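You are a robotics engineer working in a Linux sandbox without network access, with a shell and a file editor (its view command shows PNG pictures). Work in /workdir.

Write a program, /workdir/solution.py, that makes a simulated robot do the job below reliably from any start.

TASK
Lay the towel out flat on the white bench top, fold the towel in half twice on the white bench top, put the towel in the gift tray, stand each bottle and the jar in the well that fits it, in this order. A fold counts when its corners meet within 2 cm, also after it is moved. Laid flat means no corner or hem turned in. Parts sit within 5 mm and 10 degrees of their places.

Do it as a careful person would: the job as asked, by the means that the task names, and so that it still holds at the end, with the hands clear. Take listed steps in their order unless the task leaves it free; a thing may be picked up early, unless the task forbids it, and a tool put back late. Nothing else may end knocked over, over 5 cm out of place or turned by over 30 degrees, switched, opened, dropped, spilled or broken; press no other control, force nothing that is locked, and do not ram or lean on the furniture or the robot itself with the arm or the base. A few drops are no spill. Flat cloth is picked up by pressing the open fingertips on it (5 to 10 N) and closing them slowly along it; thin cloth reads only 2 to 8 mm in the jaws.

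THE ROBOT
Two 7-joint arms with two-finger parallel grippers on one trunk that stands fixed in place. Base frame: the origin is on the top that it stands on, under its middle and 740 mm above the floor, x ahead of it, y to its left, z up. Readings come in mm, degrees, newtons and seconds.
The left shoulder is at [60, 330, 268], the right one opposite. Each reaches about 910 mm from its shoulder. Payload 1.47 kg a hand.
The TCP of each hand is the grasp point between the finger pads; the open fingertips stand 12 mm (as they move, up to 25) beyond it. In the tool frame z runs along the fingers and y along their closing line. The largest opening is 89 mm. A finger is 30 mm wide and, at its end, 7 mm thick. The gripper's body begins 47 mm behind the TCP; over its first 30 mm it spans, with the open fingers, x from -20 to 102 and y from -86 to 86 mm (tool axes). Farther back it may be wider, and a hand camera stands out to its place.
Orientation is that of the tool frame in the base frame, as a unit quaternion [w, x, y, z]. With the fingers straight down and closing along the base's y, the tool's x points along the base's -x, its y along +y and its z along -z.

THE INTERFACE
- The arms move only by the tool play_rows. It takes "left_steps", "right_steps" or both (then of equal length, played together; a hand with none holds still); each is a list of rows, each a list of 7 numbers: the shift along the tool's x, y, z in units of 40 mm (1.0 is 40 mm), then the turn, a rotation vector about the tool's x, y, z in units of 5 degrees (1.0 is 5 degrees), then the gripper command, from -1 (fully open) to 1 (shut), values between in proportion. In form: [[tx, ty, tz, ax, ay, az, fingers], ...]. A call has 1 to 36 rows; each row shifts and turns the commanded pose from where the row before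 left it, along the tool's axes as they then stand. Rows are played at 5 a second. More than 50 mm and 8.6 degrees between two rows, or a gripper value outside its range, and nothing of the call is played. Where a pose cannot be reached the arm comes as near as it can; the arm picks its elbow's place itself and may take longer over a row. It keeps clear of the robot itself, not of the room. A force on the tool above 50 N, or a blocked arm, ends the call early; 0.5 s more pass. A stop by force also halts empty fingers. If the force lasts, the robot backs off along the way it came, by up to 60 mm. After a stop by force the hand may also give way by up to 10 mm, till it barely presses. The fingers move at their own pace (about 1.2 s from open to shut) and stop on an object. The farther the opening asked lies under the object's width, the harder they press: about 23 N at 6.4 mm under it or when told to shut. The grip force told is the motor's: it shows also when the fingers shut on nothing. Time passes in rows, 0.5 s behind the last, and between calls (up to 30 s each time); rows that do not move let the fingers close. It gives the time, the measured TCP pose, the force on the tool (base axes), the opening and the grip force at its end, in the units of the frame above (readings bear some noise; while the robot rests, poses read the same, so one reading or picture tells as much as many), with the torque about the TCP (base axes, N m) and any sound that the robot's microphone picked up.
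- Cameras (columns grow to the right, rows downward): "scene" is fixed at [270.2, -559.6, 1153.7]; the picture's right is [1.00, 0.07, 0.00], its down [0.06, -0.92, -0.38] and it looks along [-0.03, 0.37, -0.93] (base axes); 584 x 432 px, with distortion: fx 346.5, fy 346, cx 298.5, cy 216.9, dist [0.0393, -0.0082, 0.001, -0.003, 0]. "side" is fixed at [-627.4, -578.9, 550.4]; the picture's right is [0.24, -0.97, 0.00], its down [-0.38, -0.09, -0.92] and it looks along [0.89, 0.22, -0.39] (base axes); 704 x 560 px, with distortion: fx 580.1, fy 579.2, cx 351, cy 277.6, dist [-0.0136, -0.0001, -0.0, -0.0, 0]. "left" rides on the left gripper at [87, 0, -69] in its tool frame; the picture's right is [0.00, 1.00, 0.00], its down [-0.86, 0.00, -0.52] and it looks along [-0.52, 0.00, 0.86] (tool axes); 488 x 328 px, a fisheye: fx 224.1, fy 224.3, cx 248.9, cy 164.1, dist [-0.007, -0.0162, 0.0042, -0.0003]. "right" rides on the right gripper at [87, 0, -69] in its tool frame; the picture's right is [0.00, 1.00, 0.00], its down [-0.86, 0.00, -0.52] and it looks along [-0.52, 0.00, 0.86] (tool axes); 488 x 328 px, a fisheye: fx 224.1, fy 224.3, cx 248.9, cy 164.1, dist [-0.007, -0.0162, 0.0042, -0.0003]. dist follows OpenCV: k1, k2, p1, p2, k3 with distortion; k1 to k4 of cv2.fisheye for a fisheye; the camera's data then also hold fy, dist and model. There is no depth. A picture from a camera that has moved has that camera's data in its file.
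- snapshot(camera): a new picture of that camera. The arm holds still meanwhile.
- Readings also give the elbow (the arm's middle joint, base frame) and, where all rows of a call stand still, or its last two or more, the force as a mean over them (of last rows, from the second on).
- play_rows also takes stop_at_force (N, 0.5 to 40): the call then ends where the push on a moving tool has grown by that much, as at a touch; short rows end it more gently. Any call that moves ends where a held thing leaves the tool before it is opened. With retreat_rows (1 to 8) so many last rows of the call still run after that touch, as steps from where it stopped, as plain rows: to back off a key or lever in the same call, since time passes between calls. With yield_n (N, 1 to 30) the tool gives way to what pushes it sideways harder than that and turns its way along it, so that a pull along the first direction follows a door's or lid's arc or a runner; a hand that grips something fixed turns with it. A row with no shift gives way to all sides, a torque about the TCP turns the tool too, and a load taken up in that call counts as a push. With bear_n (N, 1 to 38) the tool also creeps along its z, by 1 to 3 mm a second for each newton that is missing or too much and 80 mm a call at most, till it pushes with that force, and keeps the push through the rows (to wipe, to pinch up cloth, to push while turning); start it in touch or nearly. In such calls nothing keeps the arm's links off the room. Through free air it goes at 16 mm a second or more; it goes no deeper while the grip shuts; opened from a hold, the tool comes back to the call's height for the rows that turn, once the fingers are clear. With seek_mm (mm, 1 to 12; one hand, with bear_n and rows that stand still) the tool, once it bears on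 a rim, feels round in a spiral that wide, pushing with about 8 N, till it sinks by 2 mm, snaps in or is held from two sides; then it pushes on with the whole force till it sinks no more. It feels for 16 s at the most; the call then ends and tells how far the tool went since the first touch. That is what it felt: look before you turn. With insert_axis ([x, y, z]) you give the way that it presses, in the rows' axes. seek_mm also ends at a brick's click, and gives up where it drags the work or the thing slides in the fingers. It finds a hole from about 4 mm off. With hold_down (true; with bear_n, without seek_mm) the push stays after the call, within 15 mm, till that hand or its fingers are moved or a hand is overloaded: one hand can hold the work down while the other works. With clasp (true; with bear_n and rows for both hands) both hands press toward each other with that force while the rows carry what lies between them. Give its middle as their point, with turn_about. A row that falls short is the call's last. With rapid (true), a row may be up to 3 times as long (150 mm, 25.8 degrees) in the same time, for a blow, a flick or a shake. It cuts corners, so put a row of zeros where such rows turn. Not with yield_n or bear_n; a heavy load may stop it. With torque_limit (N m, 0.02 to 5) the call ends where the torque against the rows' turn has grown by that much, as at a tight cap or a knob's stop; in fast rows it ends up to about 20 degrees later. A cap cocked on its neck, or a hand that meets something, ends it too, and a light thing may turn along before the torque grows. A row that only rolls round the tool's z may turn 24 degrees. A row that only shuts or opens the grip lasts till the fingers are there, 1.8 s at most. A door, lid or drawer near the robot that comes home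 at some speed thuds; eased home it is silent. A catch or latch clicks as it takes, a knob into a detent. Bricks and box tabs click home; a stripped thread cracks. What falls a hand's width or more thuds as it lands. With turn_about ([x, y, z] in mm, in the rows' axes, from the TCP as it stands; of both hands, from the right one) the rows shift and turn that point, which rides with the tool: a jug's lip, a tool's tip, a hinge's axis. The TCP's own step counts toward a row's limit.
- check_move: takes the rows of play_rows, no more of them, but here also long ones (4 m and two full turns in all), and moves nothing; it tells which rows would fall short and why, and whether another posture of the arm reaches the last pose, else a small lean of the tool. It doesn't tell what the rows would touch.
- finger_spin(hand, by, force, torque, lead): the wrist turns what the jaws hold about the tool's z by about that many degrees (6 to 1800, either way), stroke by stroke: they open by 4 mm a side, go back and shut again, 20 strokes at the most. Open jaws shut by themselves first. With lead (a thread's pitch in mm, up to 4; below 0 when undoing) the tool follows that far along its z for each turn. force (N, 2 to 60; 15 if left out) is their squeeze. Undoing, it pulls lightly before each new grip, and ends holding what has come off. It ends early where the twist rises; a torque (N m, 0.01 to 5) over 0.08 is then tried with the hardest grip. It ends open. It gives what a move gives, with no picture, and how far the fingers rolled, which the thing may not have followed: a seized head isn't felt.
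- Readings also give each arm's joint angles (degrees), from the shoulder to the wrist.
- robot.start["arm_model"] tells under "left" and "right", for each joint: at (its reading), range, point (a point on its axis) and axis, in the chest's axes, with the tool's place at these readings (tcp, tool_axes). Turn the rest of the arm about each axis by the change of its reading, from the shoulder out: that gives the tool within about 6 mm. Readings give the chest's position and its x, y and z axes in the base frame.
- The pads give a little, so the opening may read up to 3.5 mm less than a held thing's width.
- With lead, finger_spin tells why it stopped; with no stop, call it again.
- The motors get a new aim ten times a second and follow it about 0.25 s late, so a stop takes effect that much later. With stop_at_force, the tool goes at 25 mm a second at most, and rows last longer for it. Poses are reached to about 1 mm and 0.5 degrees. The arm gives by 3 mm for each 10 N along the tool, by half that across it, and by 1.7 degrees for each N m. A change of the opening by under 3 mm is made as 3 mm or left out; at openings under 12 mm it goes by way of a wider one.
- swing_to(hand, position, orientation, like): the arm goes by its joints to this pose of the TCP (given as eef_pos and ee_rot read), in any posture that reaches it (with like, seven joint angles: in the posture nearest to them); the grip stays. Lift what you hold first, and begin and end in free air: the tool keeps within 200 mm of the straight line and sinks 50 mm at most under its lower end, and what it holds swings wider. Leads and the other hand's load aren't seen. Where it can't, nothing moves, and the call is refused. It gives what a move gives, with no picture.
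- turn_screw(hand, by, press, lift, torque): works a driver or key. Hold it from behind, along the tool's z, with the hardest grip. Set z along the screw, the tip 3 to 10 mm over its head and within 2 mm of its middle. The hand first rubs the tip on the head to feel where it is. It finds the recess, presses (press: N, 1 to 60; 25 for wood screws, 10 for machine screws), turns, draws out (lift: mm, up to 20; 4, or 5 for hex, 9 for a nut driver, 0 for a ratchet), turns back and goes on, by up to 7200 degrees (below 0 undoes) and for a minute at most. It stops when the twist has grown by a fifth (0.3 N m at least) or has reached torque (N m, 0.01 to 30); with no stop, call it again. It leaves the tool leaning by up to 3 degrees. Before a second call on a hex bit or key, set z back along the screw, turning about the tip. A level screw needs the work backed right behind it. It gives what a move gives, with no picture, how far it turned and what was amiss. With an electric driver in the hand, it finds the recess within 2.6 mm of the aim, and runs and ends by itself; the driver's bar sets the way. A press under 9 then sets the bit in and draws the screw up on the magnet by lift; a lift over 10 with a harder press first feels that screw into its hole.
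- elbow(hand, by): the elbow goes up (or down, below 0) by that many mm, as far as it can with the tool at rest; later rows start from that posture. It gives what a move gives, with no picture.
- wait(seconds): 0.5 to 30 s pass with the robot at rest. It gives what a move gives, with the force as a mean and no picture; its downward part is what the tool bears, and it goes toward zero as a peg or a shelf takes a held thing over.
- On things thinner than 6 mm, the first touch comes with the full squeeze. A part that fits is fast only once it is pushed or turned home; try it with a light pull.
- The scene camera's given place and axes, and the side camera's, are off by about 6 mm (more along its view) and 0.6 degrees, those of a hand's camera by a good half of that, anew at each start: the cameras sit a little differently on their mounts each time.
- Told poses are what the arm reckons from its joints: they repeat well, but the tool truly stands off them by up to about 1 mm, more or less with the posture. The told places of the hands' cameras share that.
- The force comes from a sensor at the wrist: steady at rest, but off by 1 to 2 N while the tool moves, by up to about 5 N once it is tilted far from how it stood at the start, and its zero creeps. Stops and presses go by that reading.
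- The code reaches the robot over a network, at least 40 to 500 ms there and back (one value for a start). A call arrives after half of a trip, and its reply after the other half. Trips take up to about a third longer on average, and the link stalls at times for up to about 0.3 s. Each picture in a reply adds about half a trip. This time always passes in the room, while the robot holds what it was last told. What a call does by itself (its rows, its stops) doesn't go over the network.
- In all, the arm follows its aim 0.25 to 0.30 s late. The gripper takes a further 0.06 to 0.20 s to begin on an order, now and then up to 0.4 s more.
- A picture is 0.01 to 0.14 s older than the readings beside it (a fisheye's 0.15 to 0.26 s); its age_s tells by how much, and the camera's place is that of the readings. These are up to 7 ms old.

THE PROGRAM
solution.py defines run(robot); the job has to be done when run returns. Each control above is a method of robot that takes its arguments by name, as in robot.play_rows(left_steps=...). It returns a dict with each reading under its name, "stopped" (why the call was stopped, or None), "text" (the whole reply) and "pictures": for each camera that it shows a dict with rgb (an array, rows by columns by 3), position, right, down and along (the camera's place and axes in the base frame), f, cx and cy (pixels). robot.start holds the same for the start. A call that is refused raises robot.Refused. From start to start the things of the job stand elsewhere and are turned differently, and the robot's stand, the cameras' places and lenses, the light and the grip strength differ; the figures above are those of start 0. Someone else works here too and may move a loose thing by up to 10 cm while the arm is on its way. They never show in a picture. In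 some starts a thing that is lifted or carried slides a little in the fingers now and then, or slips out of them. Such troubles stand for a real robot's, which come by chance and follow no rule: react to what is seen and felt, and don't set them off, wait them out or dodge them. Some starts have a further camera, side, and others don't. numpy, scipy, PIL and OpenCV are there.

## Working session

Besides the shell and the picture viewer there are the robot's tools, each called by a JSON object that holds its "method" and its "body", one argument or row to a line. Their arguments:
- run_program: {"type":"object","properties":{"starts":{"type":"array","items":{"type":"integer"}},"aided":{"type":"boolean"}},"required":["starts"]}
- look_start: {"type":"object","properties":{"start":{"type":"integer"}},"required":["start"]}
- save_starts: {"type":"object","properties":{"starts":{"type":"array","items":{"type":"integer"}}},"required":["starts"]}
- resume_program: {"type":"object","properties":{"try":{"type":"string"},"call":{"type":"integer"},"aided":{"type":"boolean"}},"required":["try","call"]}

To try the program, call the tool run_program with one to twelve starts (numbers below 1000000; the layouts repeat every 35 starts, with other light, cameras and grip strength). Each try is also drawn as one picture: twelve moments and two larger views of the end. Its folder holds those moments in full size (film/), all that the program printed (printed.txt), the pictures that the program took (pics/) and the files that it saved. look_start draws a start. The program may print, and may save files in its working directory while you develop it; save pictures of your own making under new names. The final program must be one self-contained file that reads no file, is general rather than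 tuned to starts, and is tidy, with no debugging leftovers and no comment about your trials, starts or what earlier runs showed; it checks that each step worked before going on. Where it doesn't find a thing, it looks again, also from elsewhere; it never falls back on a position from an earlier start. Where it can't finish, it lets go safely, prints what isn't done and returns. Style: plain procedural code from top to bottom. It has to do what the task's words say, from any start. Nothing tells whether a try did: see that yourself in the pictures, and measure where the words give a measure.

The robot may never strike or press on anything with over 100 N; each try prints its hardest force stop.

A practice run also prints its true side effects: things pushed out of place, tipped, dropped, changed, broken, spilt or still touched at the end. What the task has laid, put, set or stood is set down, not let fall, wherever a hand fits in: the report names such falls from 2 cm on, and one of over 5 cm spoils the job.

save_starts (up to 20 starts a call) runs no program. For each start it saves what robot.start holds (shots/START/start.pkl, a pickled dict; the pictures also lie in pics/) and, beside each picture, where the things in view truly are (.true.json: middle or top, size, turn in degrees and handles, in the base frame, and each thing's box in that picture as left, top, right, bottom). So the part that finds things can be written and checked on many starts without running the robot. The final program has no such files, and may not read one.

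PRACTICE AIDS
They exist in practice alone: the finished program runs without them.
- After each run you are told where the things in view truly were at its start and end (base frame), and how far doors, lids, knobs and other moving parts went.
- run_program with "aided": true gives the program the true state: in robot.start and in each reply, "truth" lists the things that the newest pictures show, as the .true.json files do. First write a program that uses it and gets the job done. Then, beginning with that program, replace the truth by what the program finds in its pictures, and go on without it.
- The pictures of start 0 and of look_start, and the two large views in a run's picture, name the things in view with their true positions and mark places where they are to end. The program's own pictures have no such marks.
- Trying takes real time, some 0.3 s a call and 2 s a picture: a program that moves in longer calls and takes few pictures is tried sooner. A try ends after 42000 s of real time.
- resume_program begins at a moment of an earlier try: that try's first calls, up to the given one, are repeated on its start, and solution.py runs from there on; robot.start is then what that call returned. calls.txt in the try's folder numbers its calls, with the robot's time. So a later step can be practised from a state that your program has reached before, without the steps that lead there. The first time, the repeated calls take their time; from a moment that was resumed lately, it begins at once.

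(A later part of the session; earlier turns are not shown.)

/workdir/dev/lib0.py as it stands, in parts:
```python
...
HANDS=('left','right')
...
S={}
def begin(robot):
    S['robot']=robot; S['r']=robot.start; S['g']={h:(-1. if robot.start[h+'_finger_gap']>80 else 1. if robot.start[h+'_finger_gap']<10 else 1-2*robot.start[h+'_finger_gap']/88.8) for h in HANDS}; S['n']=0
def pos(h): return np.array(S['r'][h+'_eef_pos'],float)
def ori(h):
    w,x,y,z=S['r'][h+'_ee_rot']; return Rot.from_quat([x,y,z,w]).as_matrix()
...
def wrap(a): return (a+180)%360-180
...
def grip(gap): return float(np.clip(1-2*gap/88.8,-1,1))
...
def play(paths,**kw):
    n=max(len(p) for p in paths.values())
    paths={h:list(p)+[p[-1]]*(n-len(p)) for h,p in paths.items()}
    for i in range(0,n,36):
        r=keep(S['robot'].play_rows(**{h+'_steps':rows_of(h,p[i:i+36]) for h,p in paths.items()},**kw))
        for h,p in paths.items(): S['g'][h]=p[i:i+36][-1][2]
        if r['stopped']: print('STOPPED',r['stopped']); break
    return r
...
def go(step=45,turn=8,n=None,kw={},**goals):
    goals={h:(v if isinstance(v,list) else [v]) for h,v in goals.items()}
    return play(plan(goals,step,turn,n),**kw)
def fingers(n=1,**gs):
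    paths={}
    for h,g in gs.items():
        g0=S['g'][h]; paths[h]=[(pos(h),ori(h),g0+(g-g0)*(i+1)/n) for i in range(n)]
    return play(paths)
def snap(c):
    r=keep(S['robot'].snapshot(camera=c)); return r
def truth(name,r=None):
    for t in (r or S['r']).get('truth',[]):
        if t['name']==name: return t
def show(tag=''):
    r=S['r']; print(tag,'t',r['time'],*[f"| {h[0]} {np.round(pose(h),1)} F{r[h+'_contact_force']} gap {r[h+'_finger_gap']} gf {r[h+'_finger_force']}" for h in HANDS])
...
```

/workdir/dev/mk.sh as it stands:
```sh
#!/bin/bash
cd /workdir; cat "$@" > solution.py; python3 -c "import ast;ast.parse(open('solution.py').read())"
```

View /workdir/runs/003_start16/film.png

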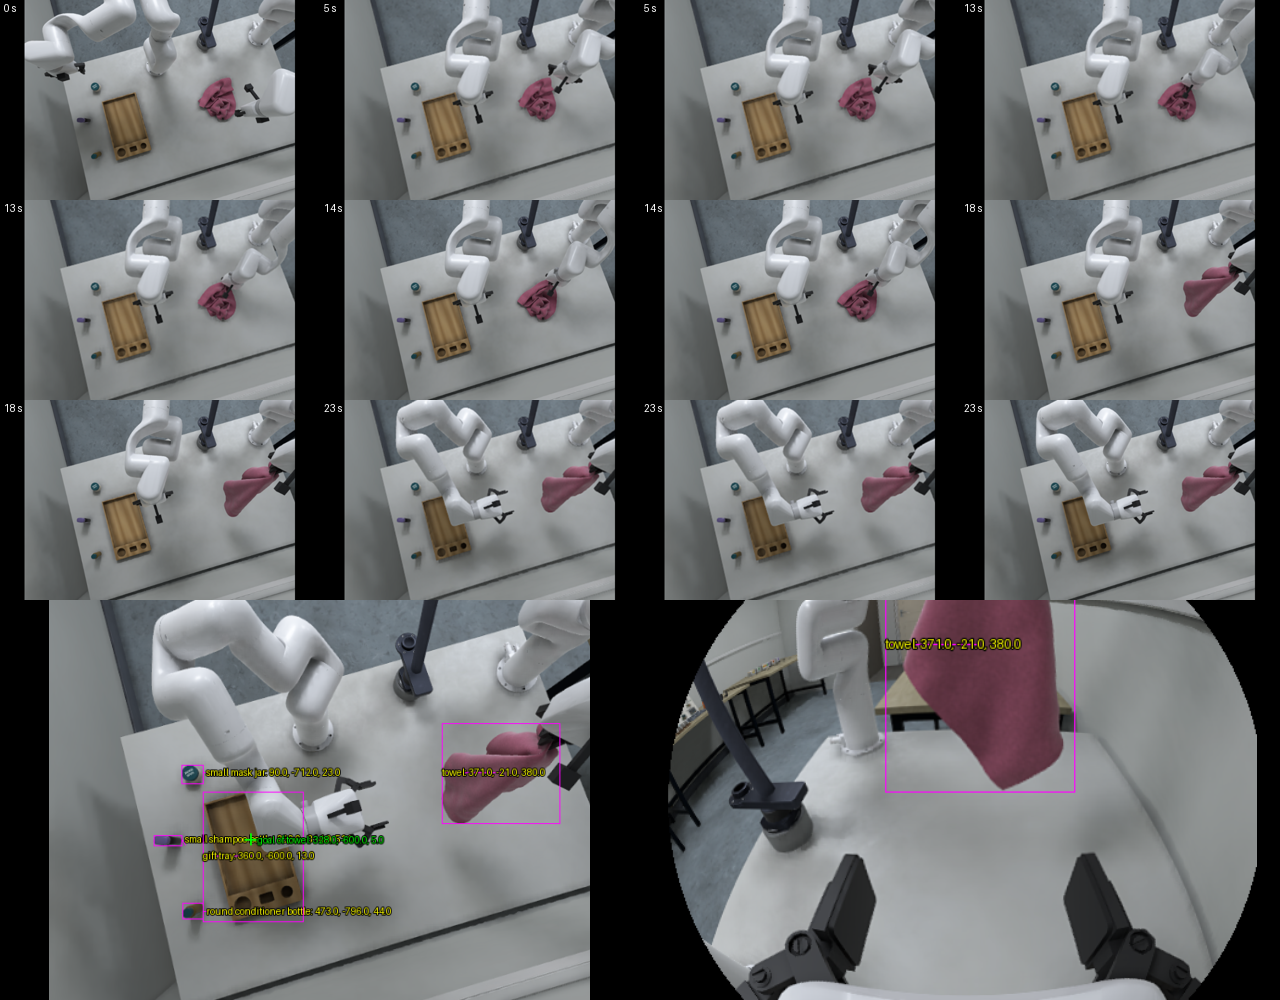

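```bash
cd /workdir; cat > tools/mont.py <<'E'
import sys,glob,os
from PIL import Image, ImageDraw
# usage: mont.py out cols width files...
out,cols,w=sys.argv[1],int(sys.argv[2]),int(sys.argv[3]); fs=sys.argv[4:]
ims=[Image.open(f).convert('RGB') for f in fs]
h=max(int(im.size[1]*w/im.size[0]) for im in ims)
W=Image.new('RGB',(cols*w,((len(ims)+cols-1)//cols)*h))
for i,(im,f) in enumerate(zip(ims,fs)):
    im=im.resize((w,int(im.size[1]*w/im.size[0])),Image.LANCZOS); ImageDraw.Draw(im).text((3,3),os.path.basename(f)[:-4],fill=(255,255,0))
    W.paste(im,((i%cols)*w,(i//cols)*h))
W.save(out)
E
cd runs/003_start16/pics; python3 /workdir/tools/mont.py /workdir/view/a.png 3 488 003_left.png 005_left.png 009_left.png 012_left.png 015_side.png 017_right.png
```

```text
(no output)
```

View /workdir/view/a.png

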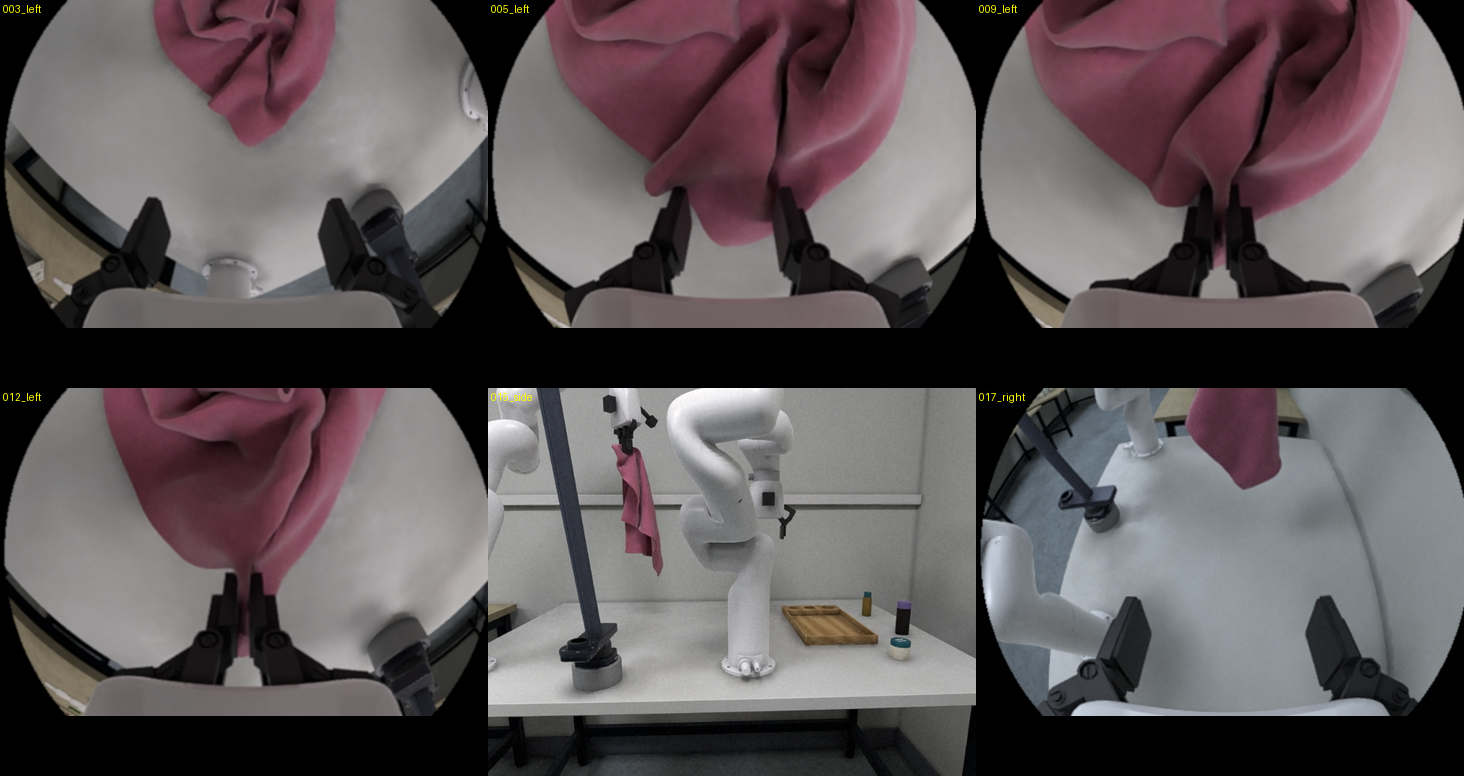

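```bash
cd /workdir; cat > dev/vis0.py <<'E'
def project(cam,P):
    d=np.asarray(P,float)-cam['position']
    x,y,z=d@cam['right'],d@cam['down'],d@cam['along']; k=cam['dist']
    if cam['model']=='fisheye':
        r=np.hypot(x,y)+1e-9; t=np.arctan2(r,z); t2=np.minimum(t,1.5)**2
        s=t*(1+t2*(k[0]+t2*(k[1]+t2*(k[2]+t2*k[3]))))/r; u,v=x*s,y*s
    else:
        z=np.maximum(z,1e-3); x,y=np.clip(x/z,-1.5,1.5),np.clip(y/z,-1.5,1.5); r2=x*x+y*y; s=1+r2*(k[0]+r2*(k[1]+r2*k[4]))
        u,v=x*s+2*k[2]*x*y+k[3]*(r2+2*x*x),y*s+k[2]*(r2+2*y*y)+2*k[3]*x*y
    return np.stack([u*cam['f']+cam['cx'],v*cam['fy']+cam['cy']],-1)
def ortho(cam,img,box,z=3.,mm=1.,border=0):
    xs=np.arange(box[0],box[1],mm); ys=np.arange(box[2],box[3],mm)
    X,Y=np.meshgrid(xs,ys); uv=project(cam,np.stack([X,Y,np.full_like(X,z)],-1)).astype(np.float32)
    return cv2.remap(img,uv[...,0],uv[...,1],cv2.INTER_LINEAR,borderValue=border)
def pinkness(rgb):
    f=cv2.GaussianBlur(rgb.astype(np.float32),(0,0),0.7); r,g,b=f[...,0],f[...,1],f[...,2]
    return (0.5*r+0.5*b-g)/(r+g+b+30)*3
E
cat > dev/e2.py <<'E'
BOX=(0,800,-500,700)
def mask(c):
    r=snap(c); cam=r['pictures'][c]; t=truth('towel',r)
    print('  towel',t and (t['own_corners'],t['lies_open'],t['top_z']))
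    return ortho(cam,pinkness(cam['rgb']),BOX)>0.12,t
def bisect(m,c,rad=40):
    ys,xs=np.nonzero(m); P=np.c_[xs+BOX[0],ys+BOX[2]]-c[:2]; P=P[np.hypot(*P.T)<rad]; d=P.mean(0); return d/np.linalg.norm(d)
def pinch(pts,gap=40,force=7):
    # pts: hand -> (x,y,yaw)
    go(**{h:[(x,y,110,a,0,0,grip(gap)),(x,y,36,a)] for h,(x,y,a) in pts.items()})
    paths={h:[(pos(h),ori(h),grip(gap))]*5+[(pos(h),ori(h),g) for g in np.linspace(grip(gap),1,8)]+[(pos(h),ori(h),1)]*2 for h in pts}
    play(paths,bear_n=force); show('pinched')
def ang(d): return np.degrees(np.arctan2(d[1],d[0]))
def lay(aL,aR,half=128,y0=0,back=True):
    # aL,aR: offsets of tool x from the bisector (0 or 180); cloth trails toward +x
    yl,yr=-45+aL,45+aR
    go(left=(None,None,200,None),right=(None,None,200,None))
    go(left=(500,y0+100,380,yl),right=(500,y0-100,380,yr)); show('hang')
    for hf in (110,120,128,134):
        go(left=(500,y0+hf,380,yl),right=(500,y0-hf,380,yr),n=3); show('stretch')
        if abs(S['r']['left_contact_force'][1]-S['r']['right_contact_force'][1])>4: break
    snap('side'); mask('scene')
    pts=[(600,350),(560,270),(400,110),(310,45),(290,32)]
    go(left=[(x,y0+hf,z,yl) for x,z in pts],right=[(x,y0-hf,z,yr) for x,z in pts],step=30); show('laid')
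    snap('left'); snap('side')
    fingers(n=4,left=grip(50),right=grip(50))
    go(left=[(None,None,120,None),(330,y0+250,380,-90,0,0,-1)],right=[(None,None,120,None),(330,y0-350,380,90,0,0,-1)])
def run(robot):
    begin(robot)
    t=truth('towel'); m=np.array(t['centre'])
    go(left=(m[0],m[1]+50,330,-90),right=(330,-400,380,90))
    M,t=mask('left')
    C=np.array(t['own_corners']); a,b=C[2],C[1]
    da,db=bisect(M,a),bisect(M,b)
    print(a,da,b,db)
    pinch({'left':(*(a[:2]+da*22),ang(da)),'right':(*(b[:2]+db*22),ang(db))})
    snap('left');snap('right')
    lay(0,0)
    mask('scene'); mask('left')
E
dev/mk.sh dev/lib0.py dev/vis0.py dev/e2.py
```

```text
(no output)
```

{"method": "run_program", "body": {
  "starts": [16,18,27,28],
  "aided": true
}}

```text
start 16: the program ran to its end; ended at 43 s after 20 calls; force stops 0; side effects: none; picture: runs/004_start16/film.png
truly, at the start (base frame, mm): towel middle [377.0, -36.0, 20.0], its own corners [[394.0, -100.0, 3.0], [470.0, -2.0, 3.0], [277.0, 62.0, 3.0], [370.0, -157.0, 21.0]], 33% lying open; white bench top top [320.0, -250.0, 0.0], turned -90.0 degrees; tray top [328.0, -600.0, 5.0], turned -90.0 degrees; round conditioner bottle middle [473.0, -796.0, 44.0], turned 88.0 degrees; small shampoo bottle middle [266.0, -814.0, 51.0], turned 71.0 degrees; small mask jar middle [90.0, -712.0, 23.0], turned -76.0 degrees; gift tray middle [360.0, -600.0, 13.0], turned -90.0 degrees
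truly, at the end (base frame, mm): towel middle [334.0, -8.0, 18.0], its own corners [[413.0, -98.0, 3.0], [383.0, -57.0, 39.0], [292.0, 135.0, 20.0], [484.0, 83.0, 3.0]], 34% lying open; white bench top top [320.0, -250.0, 0.0], turned -90.0 degrees; tray top [328.0, -600.0, 5.0], turned -90.0 degrees; round conditioner bottle middle [473.0, -796.0, 44.0], turned 88.0 degrees; small shampoo bottle middle [266.0, -814.0, 51.0], turned 71.0 degrees; small mask jar middle [90.0, -712.0, 23.0], turned -76.0 degrees; gift tray middle [360.0, -600.0, 13.0], turned -90.0 degrees
  towel ([[394.0, -100.0, 3.0], [470.0, -2.0, 3.0], [277.0, 62.0, 3.0], [370.0, -157.0, 21.0]], 0.33, 70.0)
[277.  62.   3.] [ 0.5 -0.8] [470.  -2.   3.] [-0.9 -0.4]
pinched t 20.9 | l [288.1  40.6  31.3 -57.8   0.3  -0.3] F[-0.6, -1.6, 7.3] gap 8.1 gf 9.8 | r [453.5  -9.3  40.4 206.8  -0.4  -0.1] F[0.3, 0.3, 7.1] gap 11.3 gf 25.8
hang t 27.4 | l [500.4  99.8 381.5 -45.2  -0.    0.1] F[0.3, -0.2, 0.2] gap 7.1 gf 7.2 | r [500.3 -99.8 379.5  44.8  -0.4   0. ] F[0.0, 0.3, -0.7] gap 8.7 gf 18.4
stretch t 28.6 | l [500.5 109.7 379.9 -44.8  -0.    0. ] F[0.1, -0.8, -0.6] gap 7.1 gf 7.6 | r [ 500.1 -109.7  379.7   45.    -0.4    0.2] F[0.2, 0.7, -0.6] gap 8.7 gf 19.8
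stretch t 29.9 | l [499.7 119.2 380.5 -45.    0.1   0. ] F[0.2, -1.8, -0.3] gap 7.1 gf 7.9 | r [ 499.7 -120.3  379.9   44.7    0.4   -0. ] F[0.0, 1.8, -0.4] gap 8.7 gf 19.3
stretch t 31.1 | l [499.9 127.6 379.2 -45.2   0.   -0.1] F[0.3, -3.5, -0.1] gap 7.6 gf 8.5 | r [ 499.8 -126.4  379.8   45.3    0.1   -0. ] F[-0.2, 3.7, -0.4] gap 8.7 gf 19.8
  towel ([[463.0, -89.0, 214.0], [523.0, -97.0, 255.0], [488.0, 141.0, 349.0], [481.0, 64.0, 142.0]], 0.15, 376.0)
laid t 36.1 | l [294.5 127.4  36.8 -45.    0.8   0.1] F[2.6, -2.8, 5.6] gap 7.1 gf 8.1 | r [ 298.3 -125.7   42.2   44.9    1.7   -0.4] F[4.6, 2.6, 15.0] gap 8.7 gf 19.1
  towel ([[413.0, -98.0, 3.0], [383.0, -57.0, 39.0], [292.0, 135.0, 20.0], [484.0, 83.0, 3.0]], 0.34, 73.0)
  towel ([[413.0, -98.0, 3.0], [383.0, -57.0, 39.0], [292.0, 135.0, 20.0], [484.0, 83.0, 3.0]], 0.34, 73.0)

start 18: the program ran to its end; ended at 44 s after 21 calls; force stops 0; side effects: none; picture: runs/004_start18/film.png
truly, at the start (base frame, mm): towel middle [321.0, -37.0, 22.0], its own corners [[316.0, -106.0, 3.0], [412.0, -27.0, 4.0], [231.0, 84.0, 3.0], [283.0, -158.0, 18.0]], 30% lying open; white bench top top [320.0, -250.0, 0.0], turned -90.0 degrees; tray top [328.0, -600.0, 5.0], turned -90.0 degrees; round conditioner bottle middle [378.0, -819.0, 44.0], turned -2.0 degrees; small shampoo bottle middle [271.0, -837.0, 51.0], turned -91.0 degrees; small mask jar middle [181.0, -782.0, 23.0], turned 159.0 degrees
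truly, at the end (base frame, mm): towel middle [342.0, -24.0, 16.0], its own corners [[245.0, -63.0, 4.0], [386.0, -112.0, 7.0], [278.0, 171.0, 14.0], [521.0, 63.0, 3.0]], 38% lying open; white bench top top [320.0, -250.0, 0.0], turned -90.0 degrees; tray top [328.0, -600.0, 5.0], turned -90.0 degrees; round conditioner bottle middle [378.0, -819.0, 44.0], turned -2.0 degrees; small shampoo bottle middle [271.0, -837.0, 51.0], turned -91.0 degrees; small mask jar middle [181.0, -782.0, 23.0], turned 159.0 degrees; gift tray middle [360.0, -600.0, 13.0], turned -90.0 degrees
  towel ([[316.0, -106.0, 3.0], [412.0, -27.0, 4.0], [231.0, 84.0, 3.0], [283.0, -158.0, 18.0]], 0.3, 81.0)
[231.  84.   3.] [ 0.9 -0.5] [412. -27.   4.] [-1.  -0.3]
pinched t 20.9 | l [250.5  70.3  30.7 -30.5  -0.2  -0.4] F[-1.1, -1.7, 6.9] gap 6.8 gf 8.1 | r [395.9 -31.   42.9 196.4  -0.7  -0. ] F[1.9, 0.5, 7.2] gap 8.5 gf 22.4
hang t 27.0 | l [499.5  98.8 379.4 -44.9  -0.1   0.1] F[0.0, -0.1, -0.2] gap 6.1 gf 5.4 | r [ 500.3 -100.5  380.4   44.9    0.     0.1] F[-0.5, 0.3, -0.5] gap 6.5 gf 17.6
stretch t 28.3 | l [500.7 109.9 379.9 -44.9  -0.1   0.2] F[0.0, -0.2, -0.2] gap 6.1 gf 5.8 | r [ 500.3 -109.4  379.4   45.1    0.1    0.1] F[0.1, 0.6, -0.3] gap 6.5 gf 17.7
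stretch t 29.5 | l [499.5 120.  381.  -45.4  -0.1  -0.1] F[0.2, 0.0, -0.4] gap 6.5 gf 5.5 | r [ 500.  -120.6  380.8   45.     0.1    0.1] F[-0.1, 0.7, -0.5] gap 6.5 gf 18.0
stretch t 30.8 | l [500.6 128.  379.6 -44.9   0.    0.3] F[-0.1, -0.7, -0.4] gap 6.5 gf 5.6 | r [ 499.5 -127.7  380.    44.7   -0.4   -0.3] F[0.0, 1.0, -0.5] gap 6.5 gf 17.0
stretch t 32.0 | l [500.1 133.8 379.3 -44.9  -0.1  -0.3] F[0.0, -1.0, -0.6] gap 6.5 gf 6.2 | r [ 500.5 -133.9  380.    45.     0.3    0. ] F[-0.1, 1.2, -0.4] gap 6.5 gf 17.7
  towel ([[425.0, -121.0, 299.0], [493.0, -111.0, 254.0], [491.0, 156.0, 345.0], [489.0, 60.0, 126.0]], 0.15, 393.0)
laid t 37.1 | l [291.2 133.9  32.5 -45.    0.5   0.1] F[0.8, -0.8, 1.3] gap 6.5 gf 6.0 | r [ 293.6 -132.7   38.3   44.9    1.    -0.2] F[3.4, 1.1, 11.1] gap 6.8 gf 18.3
  towel ([[245.0, -63.0, 4.0], [386.0, -112.0, 7.0], [278.0, 171.0, 14.0], [521.0, 63.0, 3.0]], 0.38, 59.0)
  towel ([[245.0, -63.0, 4.0], [386.0, -112.0, 7.0], [278.0, 171.0, 14.0], [521.0, 63.0, 3.0]], 0.38, 59.0)

start 27: the program ran to its end; ended at 48 s after 21 calls; force stops 0; side effects: none; picture: runs/004_start27/film.png
truly, at the start (base frame, mm): towel middle [295.0, -22.0, 19.0], its own corners [[291.0, -91.0, 3.0], [386.0, -9.0, 3.0], [184.0, 122.0, 3.0], [232.0, -136.0, 14.0]], 36% lying open; white bench top top [320.0, -250.0, 0.0], turned -90.0 degrees; tray top [328.0, -600.0, 5.0], turned -90.0 degrees; round conditioner bottle middle [305.0, -801.0, 44.0], turned -13.0 degrees; small shampoo bottle middle [417.0, -817.0, 51.0], turned -90.0 degrees; small mask jar middle [84.0, -781.0, 23.0], turned -1.0 degrees
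truly, at the end (base frame, mm): towel middle [399.0, -29.0, 13.0], its own corners [[404.0, -71.0, 6.0], [560.0, -134.0, 3.0], [283.0, 166.0, 9.0], [395.0, 73.0, 3.0]], 40% lying open; white bench top top [320.0, -250.0, 0.0], turned -90.0 degrees; tray top [328.0, -600.0, 5.0], turned -90.0 degrees; round conditioner bottle middle [305.0, -801.0, 44.0], turned -13.0 degrees; small shampoo bottle middle [417.0, -817.0, 51.0], turned -90.0 degrees; small mask jar middle [84.0, -781.0, 23.0], turned -1.0 degrees
  towel ([[291.0, -91.0, 3.0], [386.0, -9.0, 3.0], [184.0, 122.0, 3.0], [232.0, -136.0, 14.0]], 0.36, 91.0)
[184. 122.   3.] [ 0.5 -0.8] [386.  -9.   3.] [-1.  -0.2]
pinched t 22.0 | l [196.8 102.   28.4 -57.2  -0.    0. ] F[-1.6, 0.1, 6.3] gap 6.1 gf 7.1 | r [365.9 -11.4  42.3 194.5  -0.1  -0.2] F[1.6, -1.8, 6.9] gap 5.1 gf 4.1
hang t 29.3 | l [499.6 102.7 381.4 -44.9   0.4  -0.1] F[0.0, -0.1, -0.2] gap 4.4 gf 25.0 | r [500.5 -99.3 379.8  45.   -0.3  -0. ] F[0.3, 0.2, 0.1] gap 2.5 gf 25.4
stretch t 30.7 | l [500.1 109.8 379.6 -45.   -0.2  -0.2] F[-0.1, -0.2, -0.3] gap 4.4 gf 24.8 | r [ 500.2 -109.2  380.3   44.9    0.1    0.1] F[0.8, 0.2, -0.5] gap 2.5 gf 24.4
stretch t 32.0 | l [499.3 119.4 379.6 -44.8   0.3   0.4] F[0.0, -0.1, -0.3] gap 4.4 gf 25.2 | r [ 500.4 -120.5  380.2   45.    -0.3   -0. ] F[0.5, 0.1, -0.4] gap 2.5 gf 24.8
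stretch t 33.4 | l [500.8 128.4 380.1 -45.1  -0.2  -0.2] F[0.0, -0.3, -0.3] gap 4.4 gf 24.4 | r [ 499.8 -128.1  379.3   45.2    0.3    0. ] F[0.2, -0.3, -0.5] gap 2.5 gf 25.1
stretch t 34.8 | l [500.1 133.7 380.1 -45.1  -0.2  -0.2] F[0.0, -0.2, -0.1] gap 4.4 gf 24.6 | r [ 499.7 -133.8  380.2   44.8   -0.3   -0.1] F[0.4, 0.2, -0.4] gap 2.5 gf 25.4
  towel ([[510.0, -76.0, 245.0], [507.0, -89.0, 76.0], [484.0, 150.0, 366.0], [467.0, 55.0, 150.0]], 0.19, 376.0)
laid t 40.5 | l [291.2 133.8  32.6 -44.9   0.4   0.3] F[0.7, -0.1, 2.4] gap 4.4 gf 24.8 | r [ 291.2 -134.1   32.7   45.1    0.5   -0.1] F[0.8, 0.4, 1.8] gap 2.5 gf 25.0
  towel ([[404.0, -71.0, 6.0], [560.0, -134.0, 3.0], [283.0, 166.0, 9.0], [395.0, 73.0, 3.0]], 0.4, 42.0)
  towel ([[404.0, -71.0, 6.0], [560.0, -134.0, 3.0], [283.0, 166.0, 9.0], [395.0, 73.0, 3.0]], 0.4, 42.0)

start 28: the program ran to its end; ended at 52 s after 21 calls; force stops 1, the hardest at 55 N; side effects: none; picture: runs/004_start28/film.png
truly, at the start (base frame, mm): towel middle [320.0, -81.0, 19.0], its own corners [[341.0, -143.0, 3.0], [403.0, -37.0, 3.0], [157.0, -15.0, 4.0], [335.0, -211.0, 9.0]], 34% lying open; white bench top top [320.0, -250.0, 0.0], turned -90.0 degrees; tray top [328.0, -600.0, 5.0], turned -90.0 degrees; round conditioner bottle middle [322.0, -775.0, 44.0], turned -122.0 degrees; small shampoo bottle middle [65.0, -732.0, 51.0], turned -86.0 degrees; small mask jar middle [143.0, -752.0, 23.0], turned 177.0 degrees; gift tray middle [360.0, -600.0, 13.0], turned -90.0 degrees
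truly, at the end (base frame, mm): towel middle [337.0, -33.0, 19.0], its own corners [[316.0, 13.0, 3.0], [307.0, -120.0, 5.0], [290.0, 153.0, 18.0], [505.0, 40.0, 3.0]], 33% lying open; white bench top top [320.0, -250.0, 0.0], turned -90.0 degrees; tray top [328.0, -600.0, 5.0], turned -90.0 degrees; round conditioner bottle middle [322.0, -775.0, 44.0], turned -122.0 degrees; small shampoo bottle middle [65.0, -732.0, 51.0], turned -86.0 degrees; small mask jar middle [143.0, -752.0, 23.0], turned 177.0 degrees; gift tray middle [360.0, -600.0, 13.0], turned -90.0 degrees
  towel ([[341.0, -143.0, 3.0], [403.0, -37.0, 3.0], [157.0, -15.0, 4.0], [335.0, -211.0, 9.0]], 0.34, 65.0)
[157. -15.   4.] [ 0.9 -0.4] [403. -37.   3.] [-0.8 -0.6]
pinched t 18.8 | l [178.5 -24.9  28.  -21.3   0.3  -0.3] F[0.9, 0.0, 6.6] gap 4.4 gf 28.4 | r [385.6 -46.2  40.8 216.9  -0.5   0. ] F[-0.2, 0.6, 7.1] gap 12.0 gf 22.1
hang t 27.4 | l [498.6  82.9 380.5 -46.4  -3.8   1.5] F[21.8, -38.9, 2.5] gap 4.0 gf 27.9 | r [483.1 -64.8 378.8  55.9  -2.3  -4.6] F[-21.6, 38.9, -2.4] gap 8.8 gf 28.3
STOPPED stopped in row 2 (left hand): the force on the tool passed its limit at 55 N (the readings are from after the stop) (hand on the other arm); the commanded pose is now the measured one
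stretch t 28.5 | l [498.2  83.1 380.8 -46.7  -3.8   1.2] F[0.4, -0.3, 0.2] gap 4.0 gf 28.2 | r [481.9 -65.1 378.8  56.2  -2.1  -4.6] F[-0.9, 0.1, -0.6] gap 8.8 gf 27.9
stretch t 30.1 | l [499.6 119.2 379.2 -45.5  -0.3   0. ] F[0.1, -0.6, -0.6] gap 4.0 gf 28.1 | r [ 499.8 -120.6  379.8   44.9   -0.     0. ] F[0.0, 0.1, 0.1] gap 8.8 gf 27.8
stretch t 31.5 | l [500.1 128.5 379.5 -44.9  -0.1  -0. ] F[0.3, -0.7, -0.4] gap 4.0 gf 28.2 | r [ 499.9 -127.7  380.    44.9    0.     0.1] F[-0.1, 0.5, -0.2] gap 8.8 gf 27.9
stretch t 32.9 | l [499.8 133.6 380.8 -44.9  -0.    0. ] F[0.3, -1.2, -0.6] gap 4.0 gf 27.9 | r [ 500.1 -133.8  379.8   44.9    0.     0.1] F[0.2, 0.8, -0.1] gap 8.8 gf 27.9
  towel ([[455.0, -4.0, 292.0], [498.0, -126.0, 322.0], [486.0, 148.0, 368.0], [497.0, 64.0, 125.0]], 0.14, 375.0)
laid t 38.9 | l [294.5 132.2  33.9 -45.    0.7   0.2] F[2.0, -0.8, 4.9] gap 4.0 gf 28.5 | r [ 296.4 -133.6   41.6   44.9    1.1   -0.8] F[5.3, 0.1, 17.4] gap 8.8 gf 28.3
  towel ([[316.0, 13.0, 3.0], [307.0, -120.0, 5.0], [290.0, 153.0, 18.0], [505.0, 40.0, 3.0]], 0.33, 65.0)
  towel ([[316.0, 13.0, 3.0], [307.0, -120.0, 5.0], [290.0, 153.0, 18.0], [505.0, 40.0, 3.0]], 0.33, 65.0)
```

```bash
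cd /workdir; ls runs/004_start27/pics/*.png | xargs -n1 basename | tr '\n' ' '; F=""; for s in 16 18 27 28; do P=runs/004_start$s/pics; F="$F $(ls $P/*_left.png | sed -n '2p') $(ls $P/*_right.png | sed -n '2p') $(ls $P/*_side.png | sed -n '2p') $(ls $P/*_left.png | tail -1)"; done; python3 tools/mont.py view/a.png 4 400 $F
```

```text
000_left.png 000_right.png 000_scene.png 000_side.png 003_left.png 007_left.png 008_right.png 017_side.png 018_scene.png 021_left.png 022_side.png 026_scene.png 027_left.png 
```

View /workdir/view/a.png

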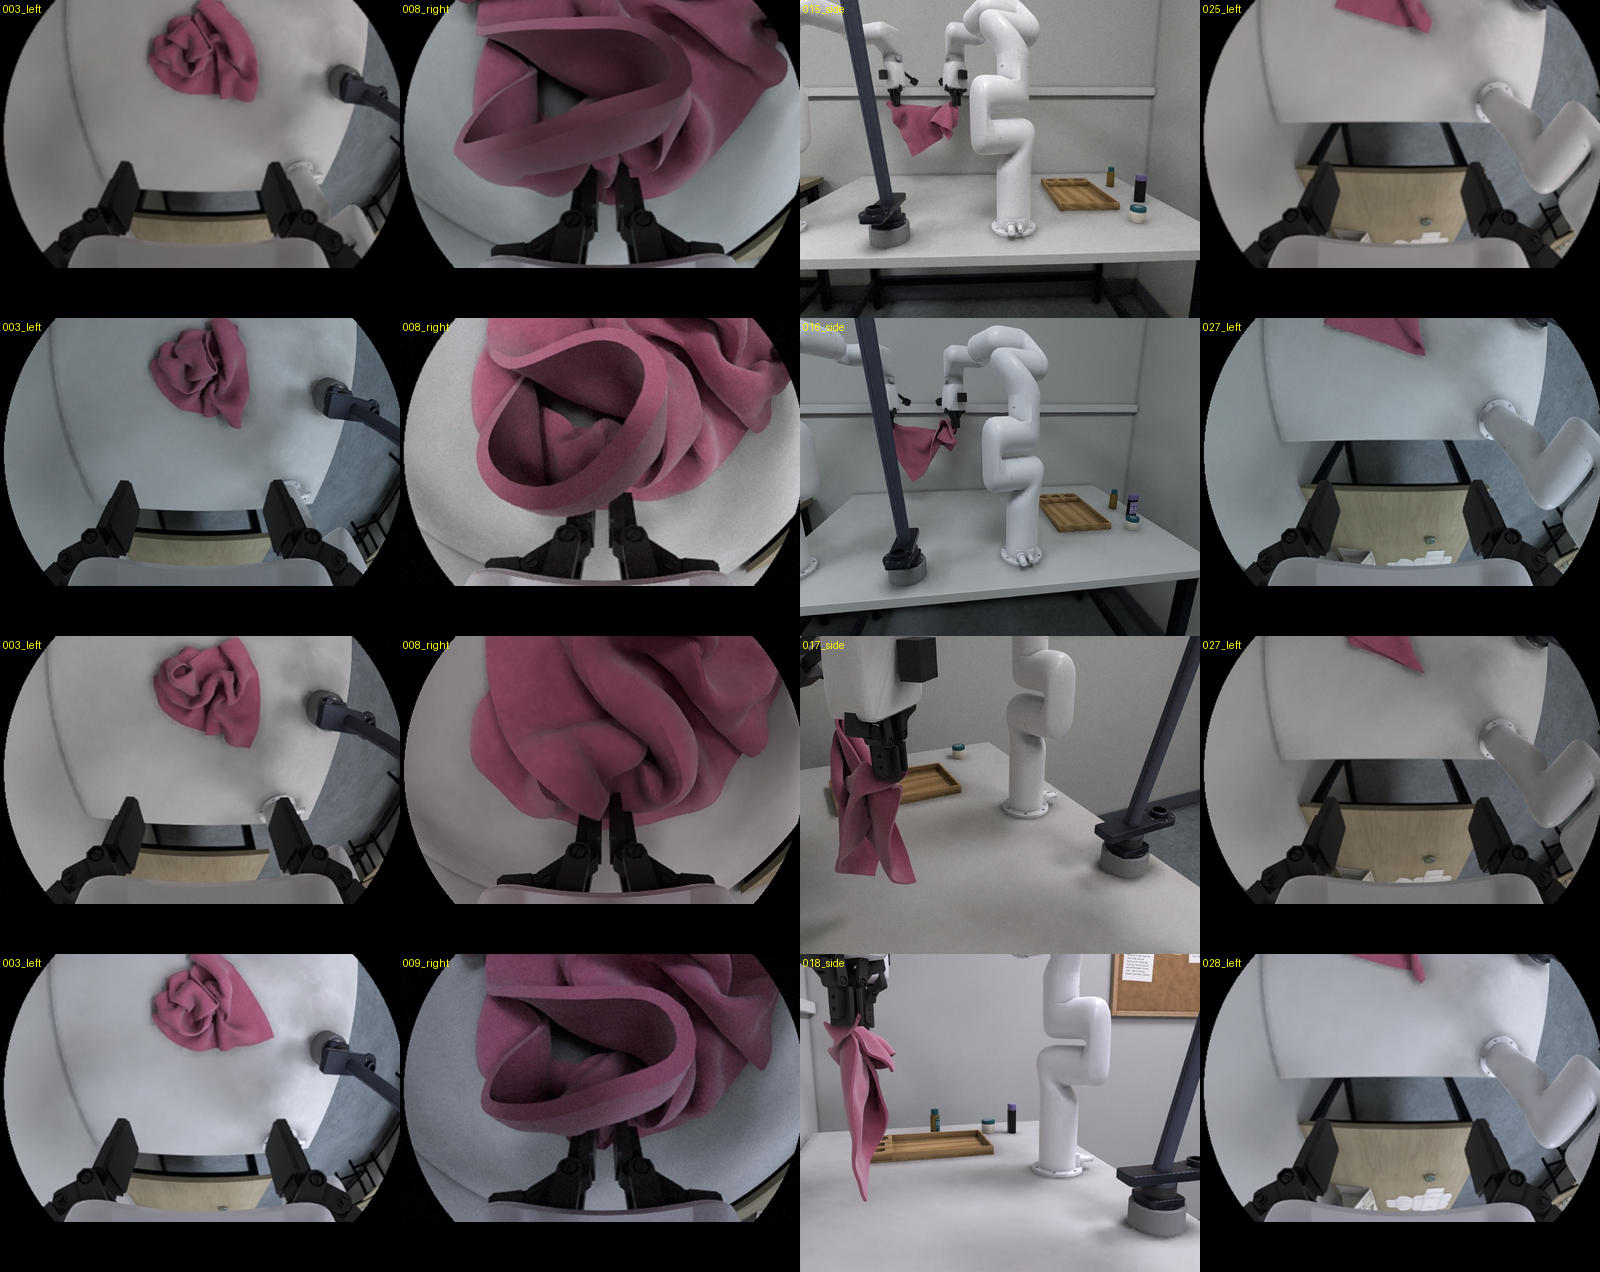

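```bash
cd /workdir
cat > dev/e3.py <<'E'
BOX=(0,800,-500,700)
OBS=[]; LOG=open('log.txt','w')
import builtins
def print(*a): builtins.print(*a,file=LOG,flush=True)
PARK={'left':(300,380,400,0,0,0,-1),'right':(300,-380,400,0,0,0,-1)}
OTHER={'left':'right','right':'left'}
def shot(c,tag=''):
    r=snap(c); cam=r['pictures'][c]; t=truth('towel',r)
    print('  towel',tag,t and (t['own_corners'],t['lies_open'],t['top_z']))
    OBS.append(dict(cam=cam,truth=t,tag=tag,name=c,gap=r.get(c+'_finger_gap'))); pickle.dump(OBS,open('obs.pkl','wb'))
    return cam,t
def outline(cam):
    m=(ortho(cam,pinkness(cam['rgb']),BOX)>0.12).astype(np.uint8)
    c=max(cv2.findContours(m,cv2.RETR_EXTERNAL,cv2.CHAIN_APPROX_NONE)[0],key=cv2.contourArea)[:,0]+np.array([BOX[0],BOX[2]],float)
    d=np.r_[0,np.cumsum(np.hypot(*np.diff(np.r_[c,c[:1]],axis=0).T))]; s=np.arange(0,d[-1],1.)
    c=np.r_[c,c[:1]]
    return np.c_[np.interp(s,d,c[:,0]),np.interp(s,d,c[:,1])]
def observe(h,c,tag):
    go(**{h:(c[0]+45,c[1],420,0,0,0,-1),OTHER[h]:PARK[OTHER[h]]})
    cam,t=shot(h,tag); return outline(cam),t
def unit(v): return v/np.linalg.norm(v)
def ang(d): return np.degrees(np.arctan2(d[1],d[0]))
def dirv(a): return np.array([np.cos(np.radians(a)),np.sin(np.radians(a))])
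def corner(C,i,inset=22):
    n=len(C); b=unit(unit(C[(i+40)%n]-C[i])+unit(C[(i-40)%n]-C[i])); return C[i]+b*inset,ang(b)
def edge(C,i,inset=14):
    n=len(C); t=unit(C[(i+15)%n]-C[(i-15)%n]); nr=np.array([-t[1],t[0]])
    if cv2.pointPolygonTest(C.astype(np.float32),tuple(C[i]+nr*5),False)<0: nr=-nr
    return C[i]+nr*inset,ang(nr)
def nearest(C,p): return int(np.argmin(np.hypot(*(C-p[:2]).T)))
def pinch(pts,gap=36,force=7):
    go(**{h:[(x,y,None,a,0,0,grip(gap))] for h,(x,y,a) in pts.items()})
    go(**{h:[(x,y,36,a)] for h,(x,y,a) in pts.items()})
    paths={h:[(pos(h),ori(h),grip(gap))]*4+[(pos(h),ori(h),g) for g in np.linspace(grip(gap),1,7)]+[(pos(h),ori(h),1)]*2 for h in pts}
    play(paths,bear_n=force); show('pinched')
def release(hs):
    fingers(n=3,**{h:grip(40) for h in hs})
    go(**{h:[(None,None,150,None)] for h in hs})
def two(gl,gr,L,span,trail=None):
    pinch({'left':(*gl[0],gl[1]),'right':(*gr[0],gr[1])})
    shot('left','held'); shot('right','held')
    d=gl[0]-gr[0]; rot=wrap(90-ang(d)); yl,yr=gl[1]+rot,gr[1]+rot
    t=np.sign(dirv(yl)[0]+dirv(yr)[0]) if trail is None else trail
    x0,x1=(580,270) if t>0 else (270,590)
    hf=max(np.linalg.norm(d)/2-10,100); z=L+55
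    m=(gl[0]+gr[0])/2; wl=[];wr=[]
    for k in np.linspace(0,1,5)[1:]:
        c=m+(np.array([x0,0])-m)*k; u=dirv(ang(d)+rot*k)*hf; zz=30+(z-30)*min(1,k*1.4)
        wl.append((*(c+u),zz,gl[1]+rot*k)); wr.append((*(c-u),zz,gr[1]+rot*k))
    go(left=wl,right=wr); show('hang')
    go(left=(x0,span/2+15,z,yl),right=(x0,-span/2-15,z,yr),step=10,kw=dict(stop_at_force=1.5)); show('stretch')
    hf=(pos('left')[1]-pos('right')[1])/2-3
    shot('side','hang')
    pts=[(x0+(x1-x0)*0.88,55),(x1,33)]
    go(left=[(x,hf,z,yl) for x,z in pts],right=[(x,-hf,z,yr) for x,z in pts],step=40); show('laid')
    shot('left','laid')
    release(HANDS)
    return x1,t
def run(robot):
    begin(robot)
    t=truth('towel')
    C,t=observe('left',t['centre'],'pile')
    p,a=corner(C,nearest(C,np.array(t['own_corners'][2])))
    pinch({'left':(*p,a)})
    go(left=[(None,None,250,None),(400,-60,490,-90)]); show('hang')
    go(left=[(400,-60,430,-90),(400,-60,490,-90)],step=50)
    shot('side','hang')
    go(left=[(400,-90,450,-90),(400,230,90,-90),(400,270,33,-90)]); show('kite')
    release(['left'])
    C,t=observe('left',(400,80),'kite')
    ia=int(np.argmax(C[:,1])); ic=int(np.argmin(C[:,1])); n=len(C)
    # the longer straight edge at the trailing corner
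    def straight(s):
        for k in range(30,130,5):
            seg=C[(ic+s*np.arange(5,k))%n]; u=unit(seg[-1]-seg[0])
            if np.abs((seg-seg[0])@np.array([-u[1],u[0]])).max()>5: break
        return k
    s=max((1,-1),key=straight); print('straight',straight(1),straight(-1))
    gr=edge(C,(ic+s*min(90,straight(s)-15))%n)
    x1,tr=two(corner(C,ia),gr,270,400,trail=-1)
    C,t=observe('left',(450,0),'offcentre')
    ia=int(np.argmax(C[:,1])); idd=int(np.argmin(C[:,0]))
    x1,tr=two(corner(C,ia),corner(C,idd),300,290)
    C,t=observe('left',(430,0),'adjacent')
    x1,tr=two(corner(C,int(np.argmax(C@[tr,1]))),corner(C,int(np.argmax(C@[tr,-1]))),300,290)
    C,t=observe('left',(430,0),'final')
E
dev/mk.sh dev/lib0.py dev/vis0.py dev/e3.py
```

```text
(no output)
```

{"method": "run_program", "body": {
  "starts": [16,18,27],
  "aided": true
}}

```text
start 16: the program ran to its end; ended at 146 s after 56 calls; force stops 0; side effects: none; picture: runs/005_start16/film.png
truly, at the start (base frame, mm): towel middle [377.0, -36.0, 20.0], its own corners [[394.0, -100.0, 3.0], [470.0, -2.0, 3.0], [277.0, 62.0, 3.0], [370.0, -157.0, 21.0]], 33% lying open; white bench top top [320.0, -250.0, 0.0], turned -90.0 degrees; tray top [328.0, -600.0, 5.0], turned -90.0 degrees; round conditioner bottle middle [473.0, -796.0, 44.0], turned 88.0 degrees; small shampoo bottle middle [266.0, -814.0, 51.0], turned 71.0 degrees; small mask jar middle [90.0, -712.0, 23.0], turned -76.0 degrees; gift tray middle [360.0, -600.0, 13.0], turned -90.0 degrees
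truly, at the end (base frame, mm): towel middle [441.0, 132.0, 16.0], its own corners [[348.0, 65.0, 3.0], [558.0, 197.0, 4.0], [351.0, 222.0, 17.0], [326.0, 150.0, 3.0]], 30% lying open; white bench top top [320.0, -250.0, 0.0], turned -90.0 degrees; tray top [328.0, -600.0, 5.0], turned -90.0 degrees; round conditioner bottle middle [473.0, -796.0, 44.0], turned 88.0 degrees; small shampoo bottle middle [266.0, -814.0, 51.0], turned 71.0 degrees; small mask jar middle [90.0, -712.0, 23.0], turned -76.0 degrees

start 18: the program ran to its end; ended at 142 s after 56 calls; force stops 1, the hardest at 264 N; side effects: pressed on the robot itself with the arm or base; picture: runs/005_start18/film.png
truly, at the start (base frame, mm): towel middle [321.0, -37.0, 22.0], its own corners [[316.0, -106.0, 3.0], [412.0, -27.0, 4.0], [231.0, 84.0, 3.0], [283.0, -158.0, 18.0]], 30% lying open; white bench top top [320.0, -250.0, 0.0], turned -90.0 degrees; tray top [328.0, -600.0, 5.0], turned -90.0 degrees; round conditioner bottle middle [378.0, -819.0, 44.0], turned -2.0 degrees; small shampoo bottle middle [271.0, -837.0, 51.0], turned -91.0 degrees; small mask jar middle [181.0, -782.0, 23.0], turned 159.0 degrees
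truly, at the end (base frame, mm): towel middle [478.0, 45.0, 15.0], its own corners [[501.0, -46.0, 10.0], [477.0, -30.0, 5.0], [237.0, 71.0, 15.0], [395.0, 157.0, 3.0]], 35% lying open; white bench top top [320.0, -250.0, 0.0], turned -90.0 degrees; tray top [328.0, -600.0, 5.0], turned -90.0 degrees; round conditioner bottle middle [378.0, -819.0, 44.0], turned -2.0 degrees; small shampoo bottle middle [271.0, -837.0, 51.0], turned -91.0 degrees; small mask jar middle [181.0, -782.0, 23.0], turned 159.0 degrees

start 27: the program ran to its end; ended at 167 s after 57 calls; force stops 0; side effects: none; picture: runs/005_start27/film.png
truly, at the start (base frame, mm): towel middle [295.0, -22.0, 19.0], its own corners [[291.0, -91.0, 3.0], [386.0, -9.0, 3.0], [184.0, 122.0, 3.0], [232.0, -136.0, 14.0]], 36% lying open; white bench top top [320.0, -250.0, 0.0], turned -90.0 degrees; tray top [328.0, -600.0, 5.0], turned -90.0 degrees; round conditioner bottle middle [305.0, -801.0, 44.0], turned -13.0 degrees; small shampoo bottle middle [417.0, -817.0, 51.0], turned -90.0 degrees; small mask jar middle [84.0, -781.0, 23.0], turned -1.0 degrees
truly, at the end (base frame, mm): towel middle [410.0, -101.0, 13.0], its own corners [[545.0, -198.0, 14.0], [455.0, -210.0, 20.0], [402.0, 60.0, 5.0], [379.0, -95.0, 3.0]], 39% lying open; white bench top top [320.0, -250.0, 0.0], turned -90.0 degrees; tray top [328.0, -600.0, 5.0], turned -90.0 degrees; round conditioner bottle middle [305.0, -801.0, 44.0], turned -13.0 degrees; small shampoo bottle middle [417.0, -817.0, 51.0], turned -90.0 degrees; small mask jar middle [84.0, -781.0, 23.0], turned -1.0 degrees
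```

```bash
cd /workdir; ls runs
```

```text
003_start16
004_start16
004_start18
004_start27
004_start28
005_start16
005_start18
005_start27
```

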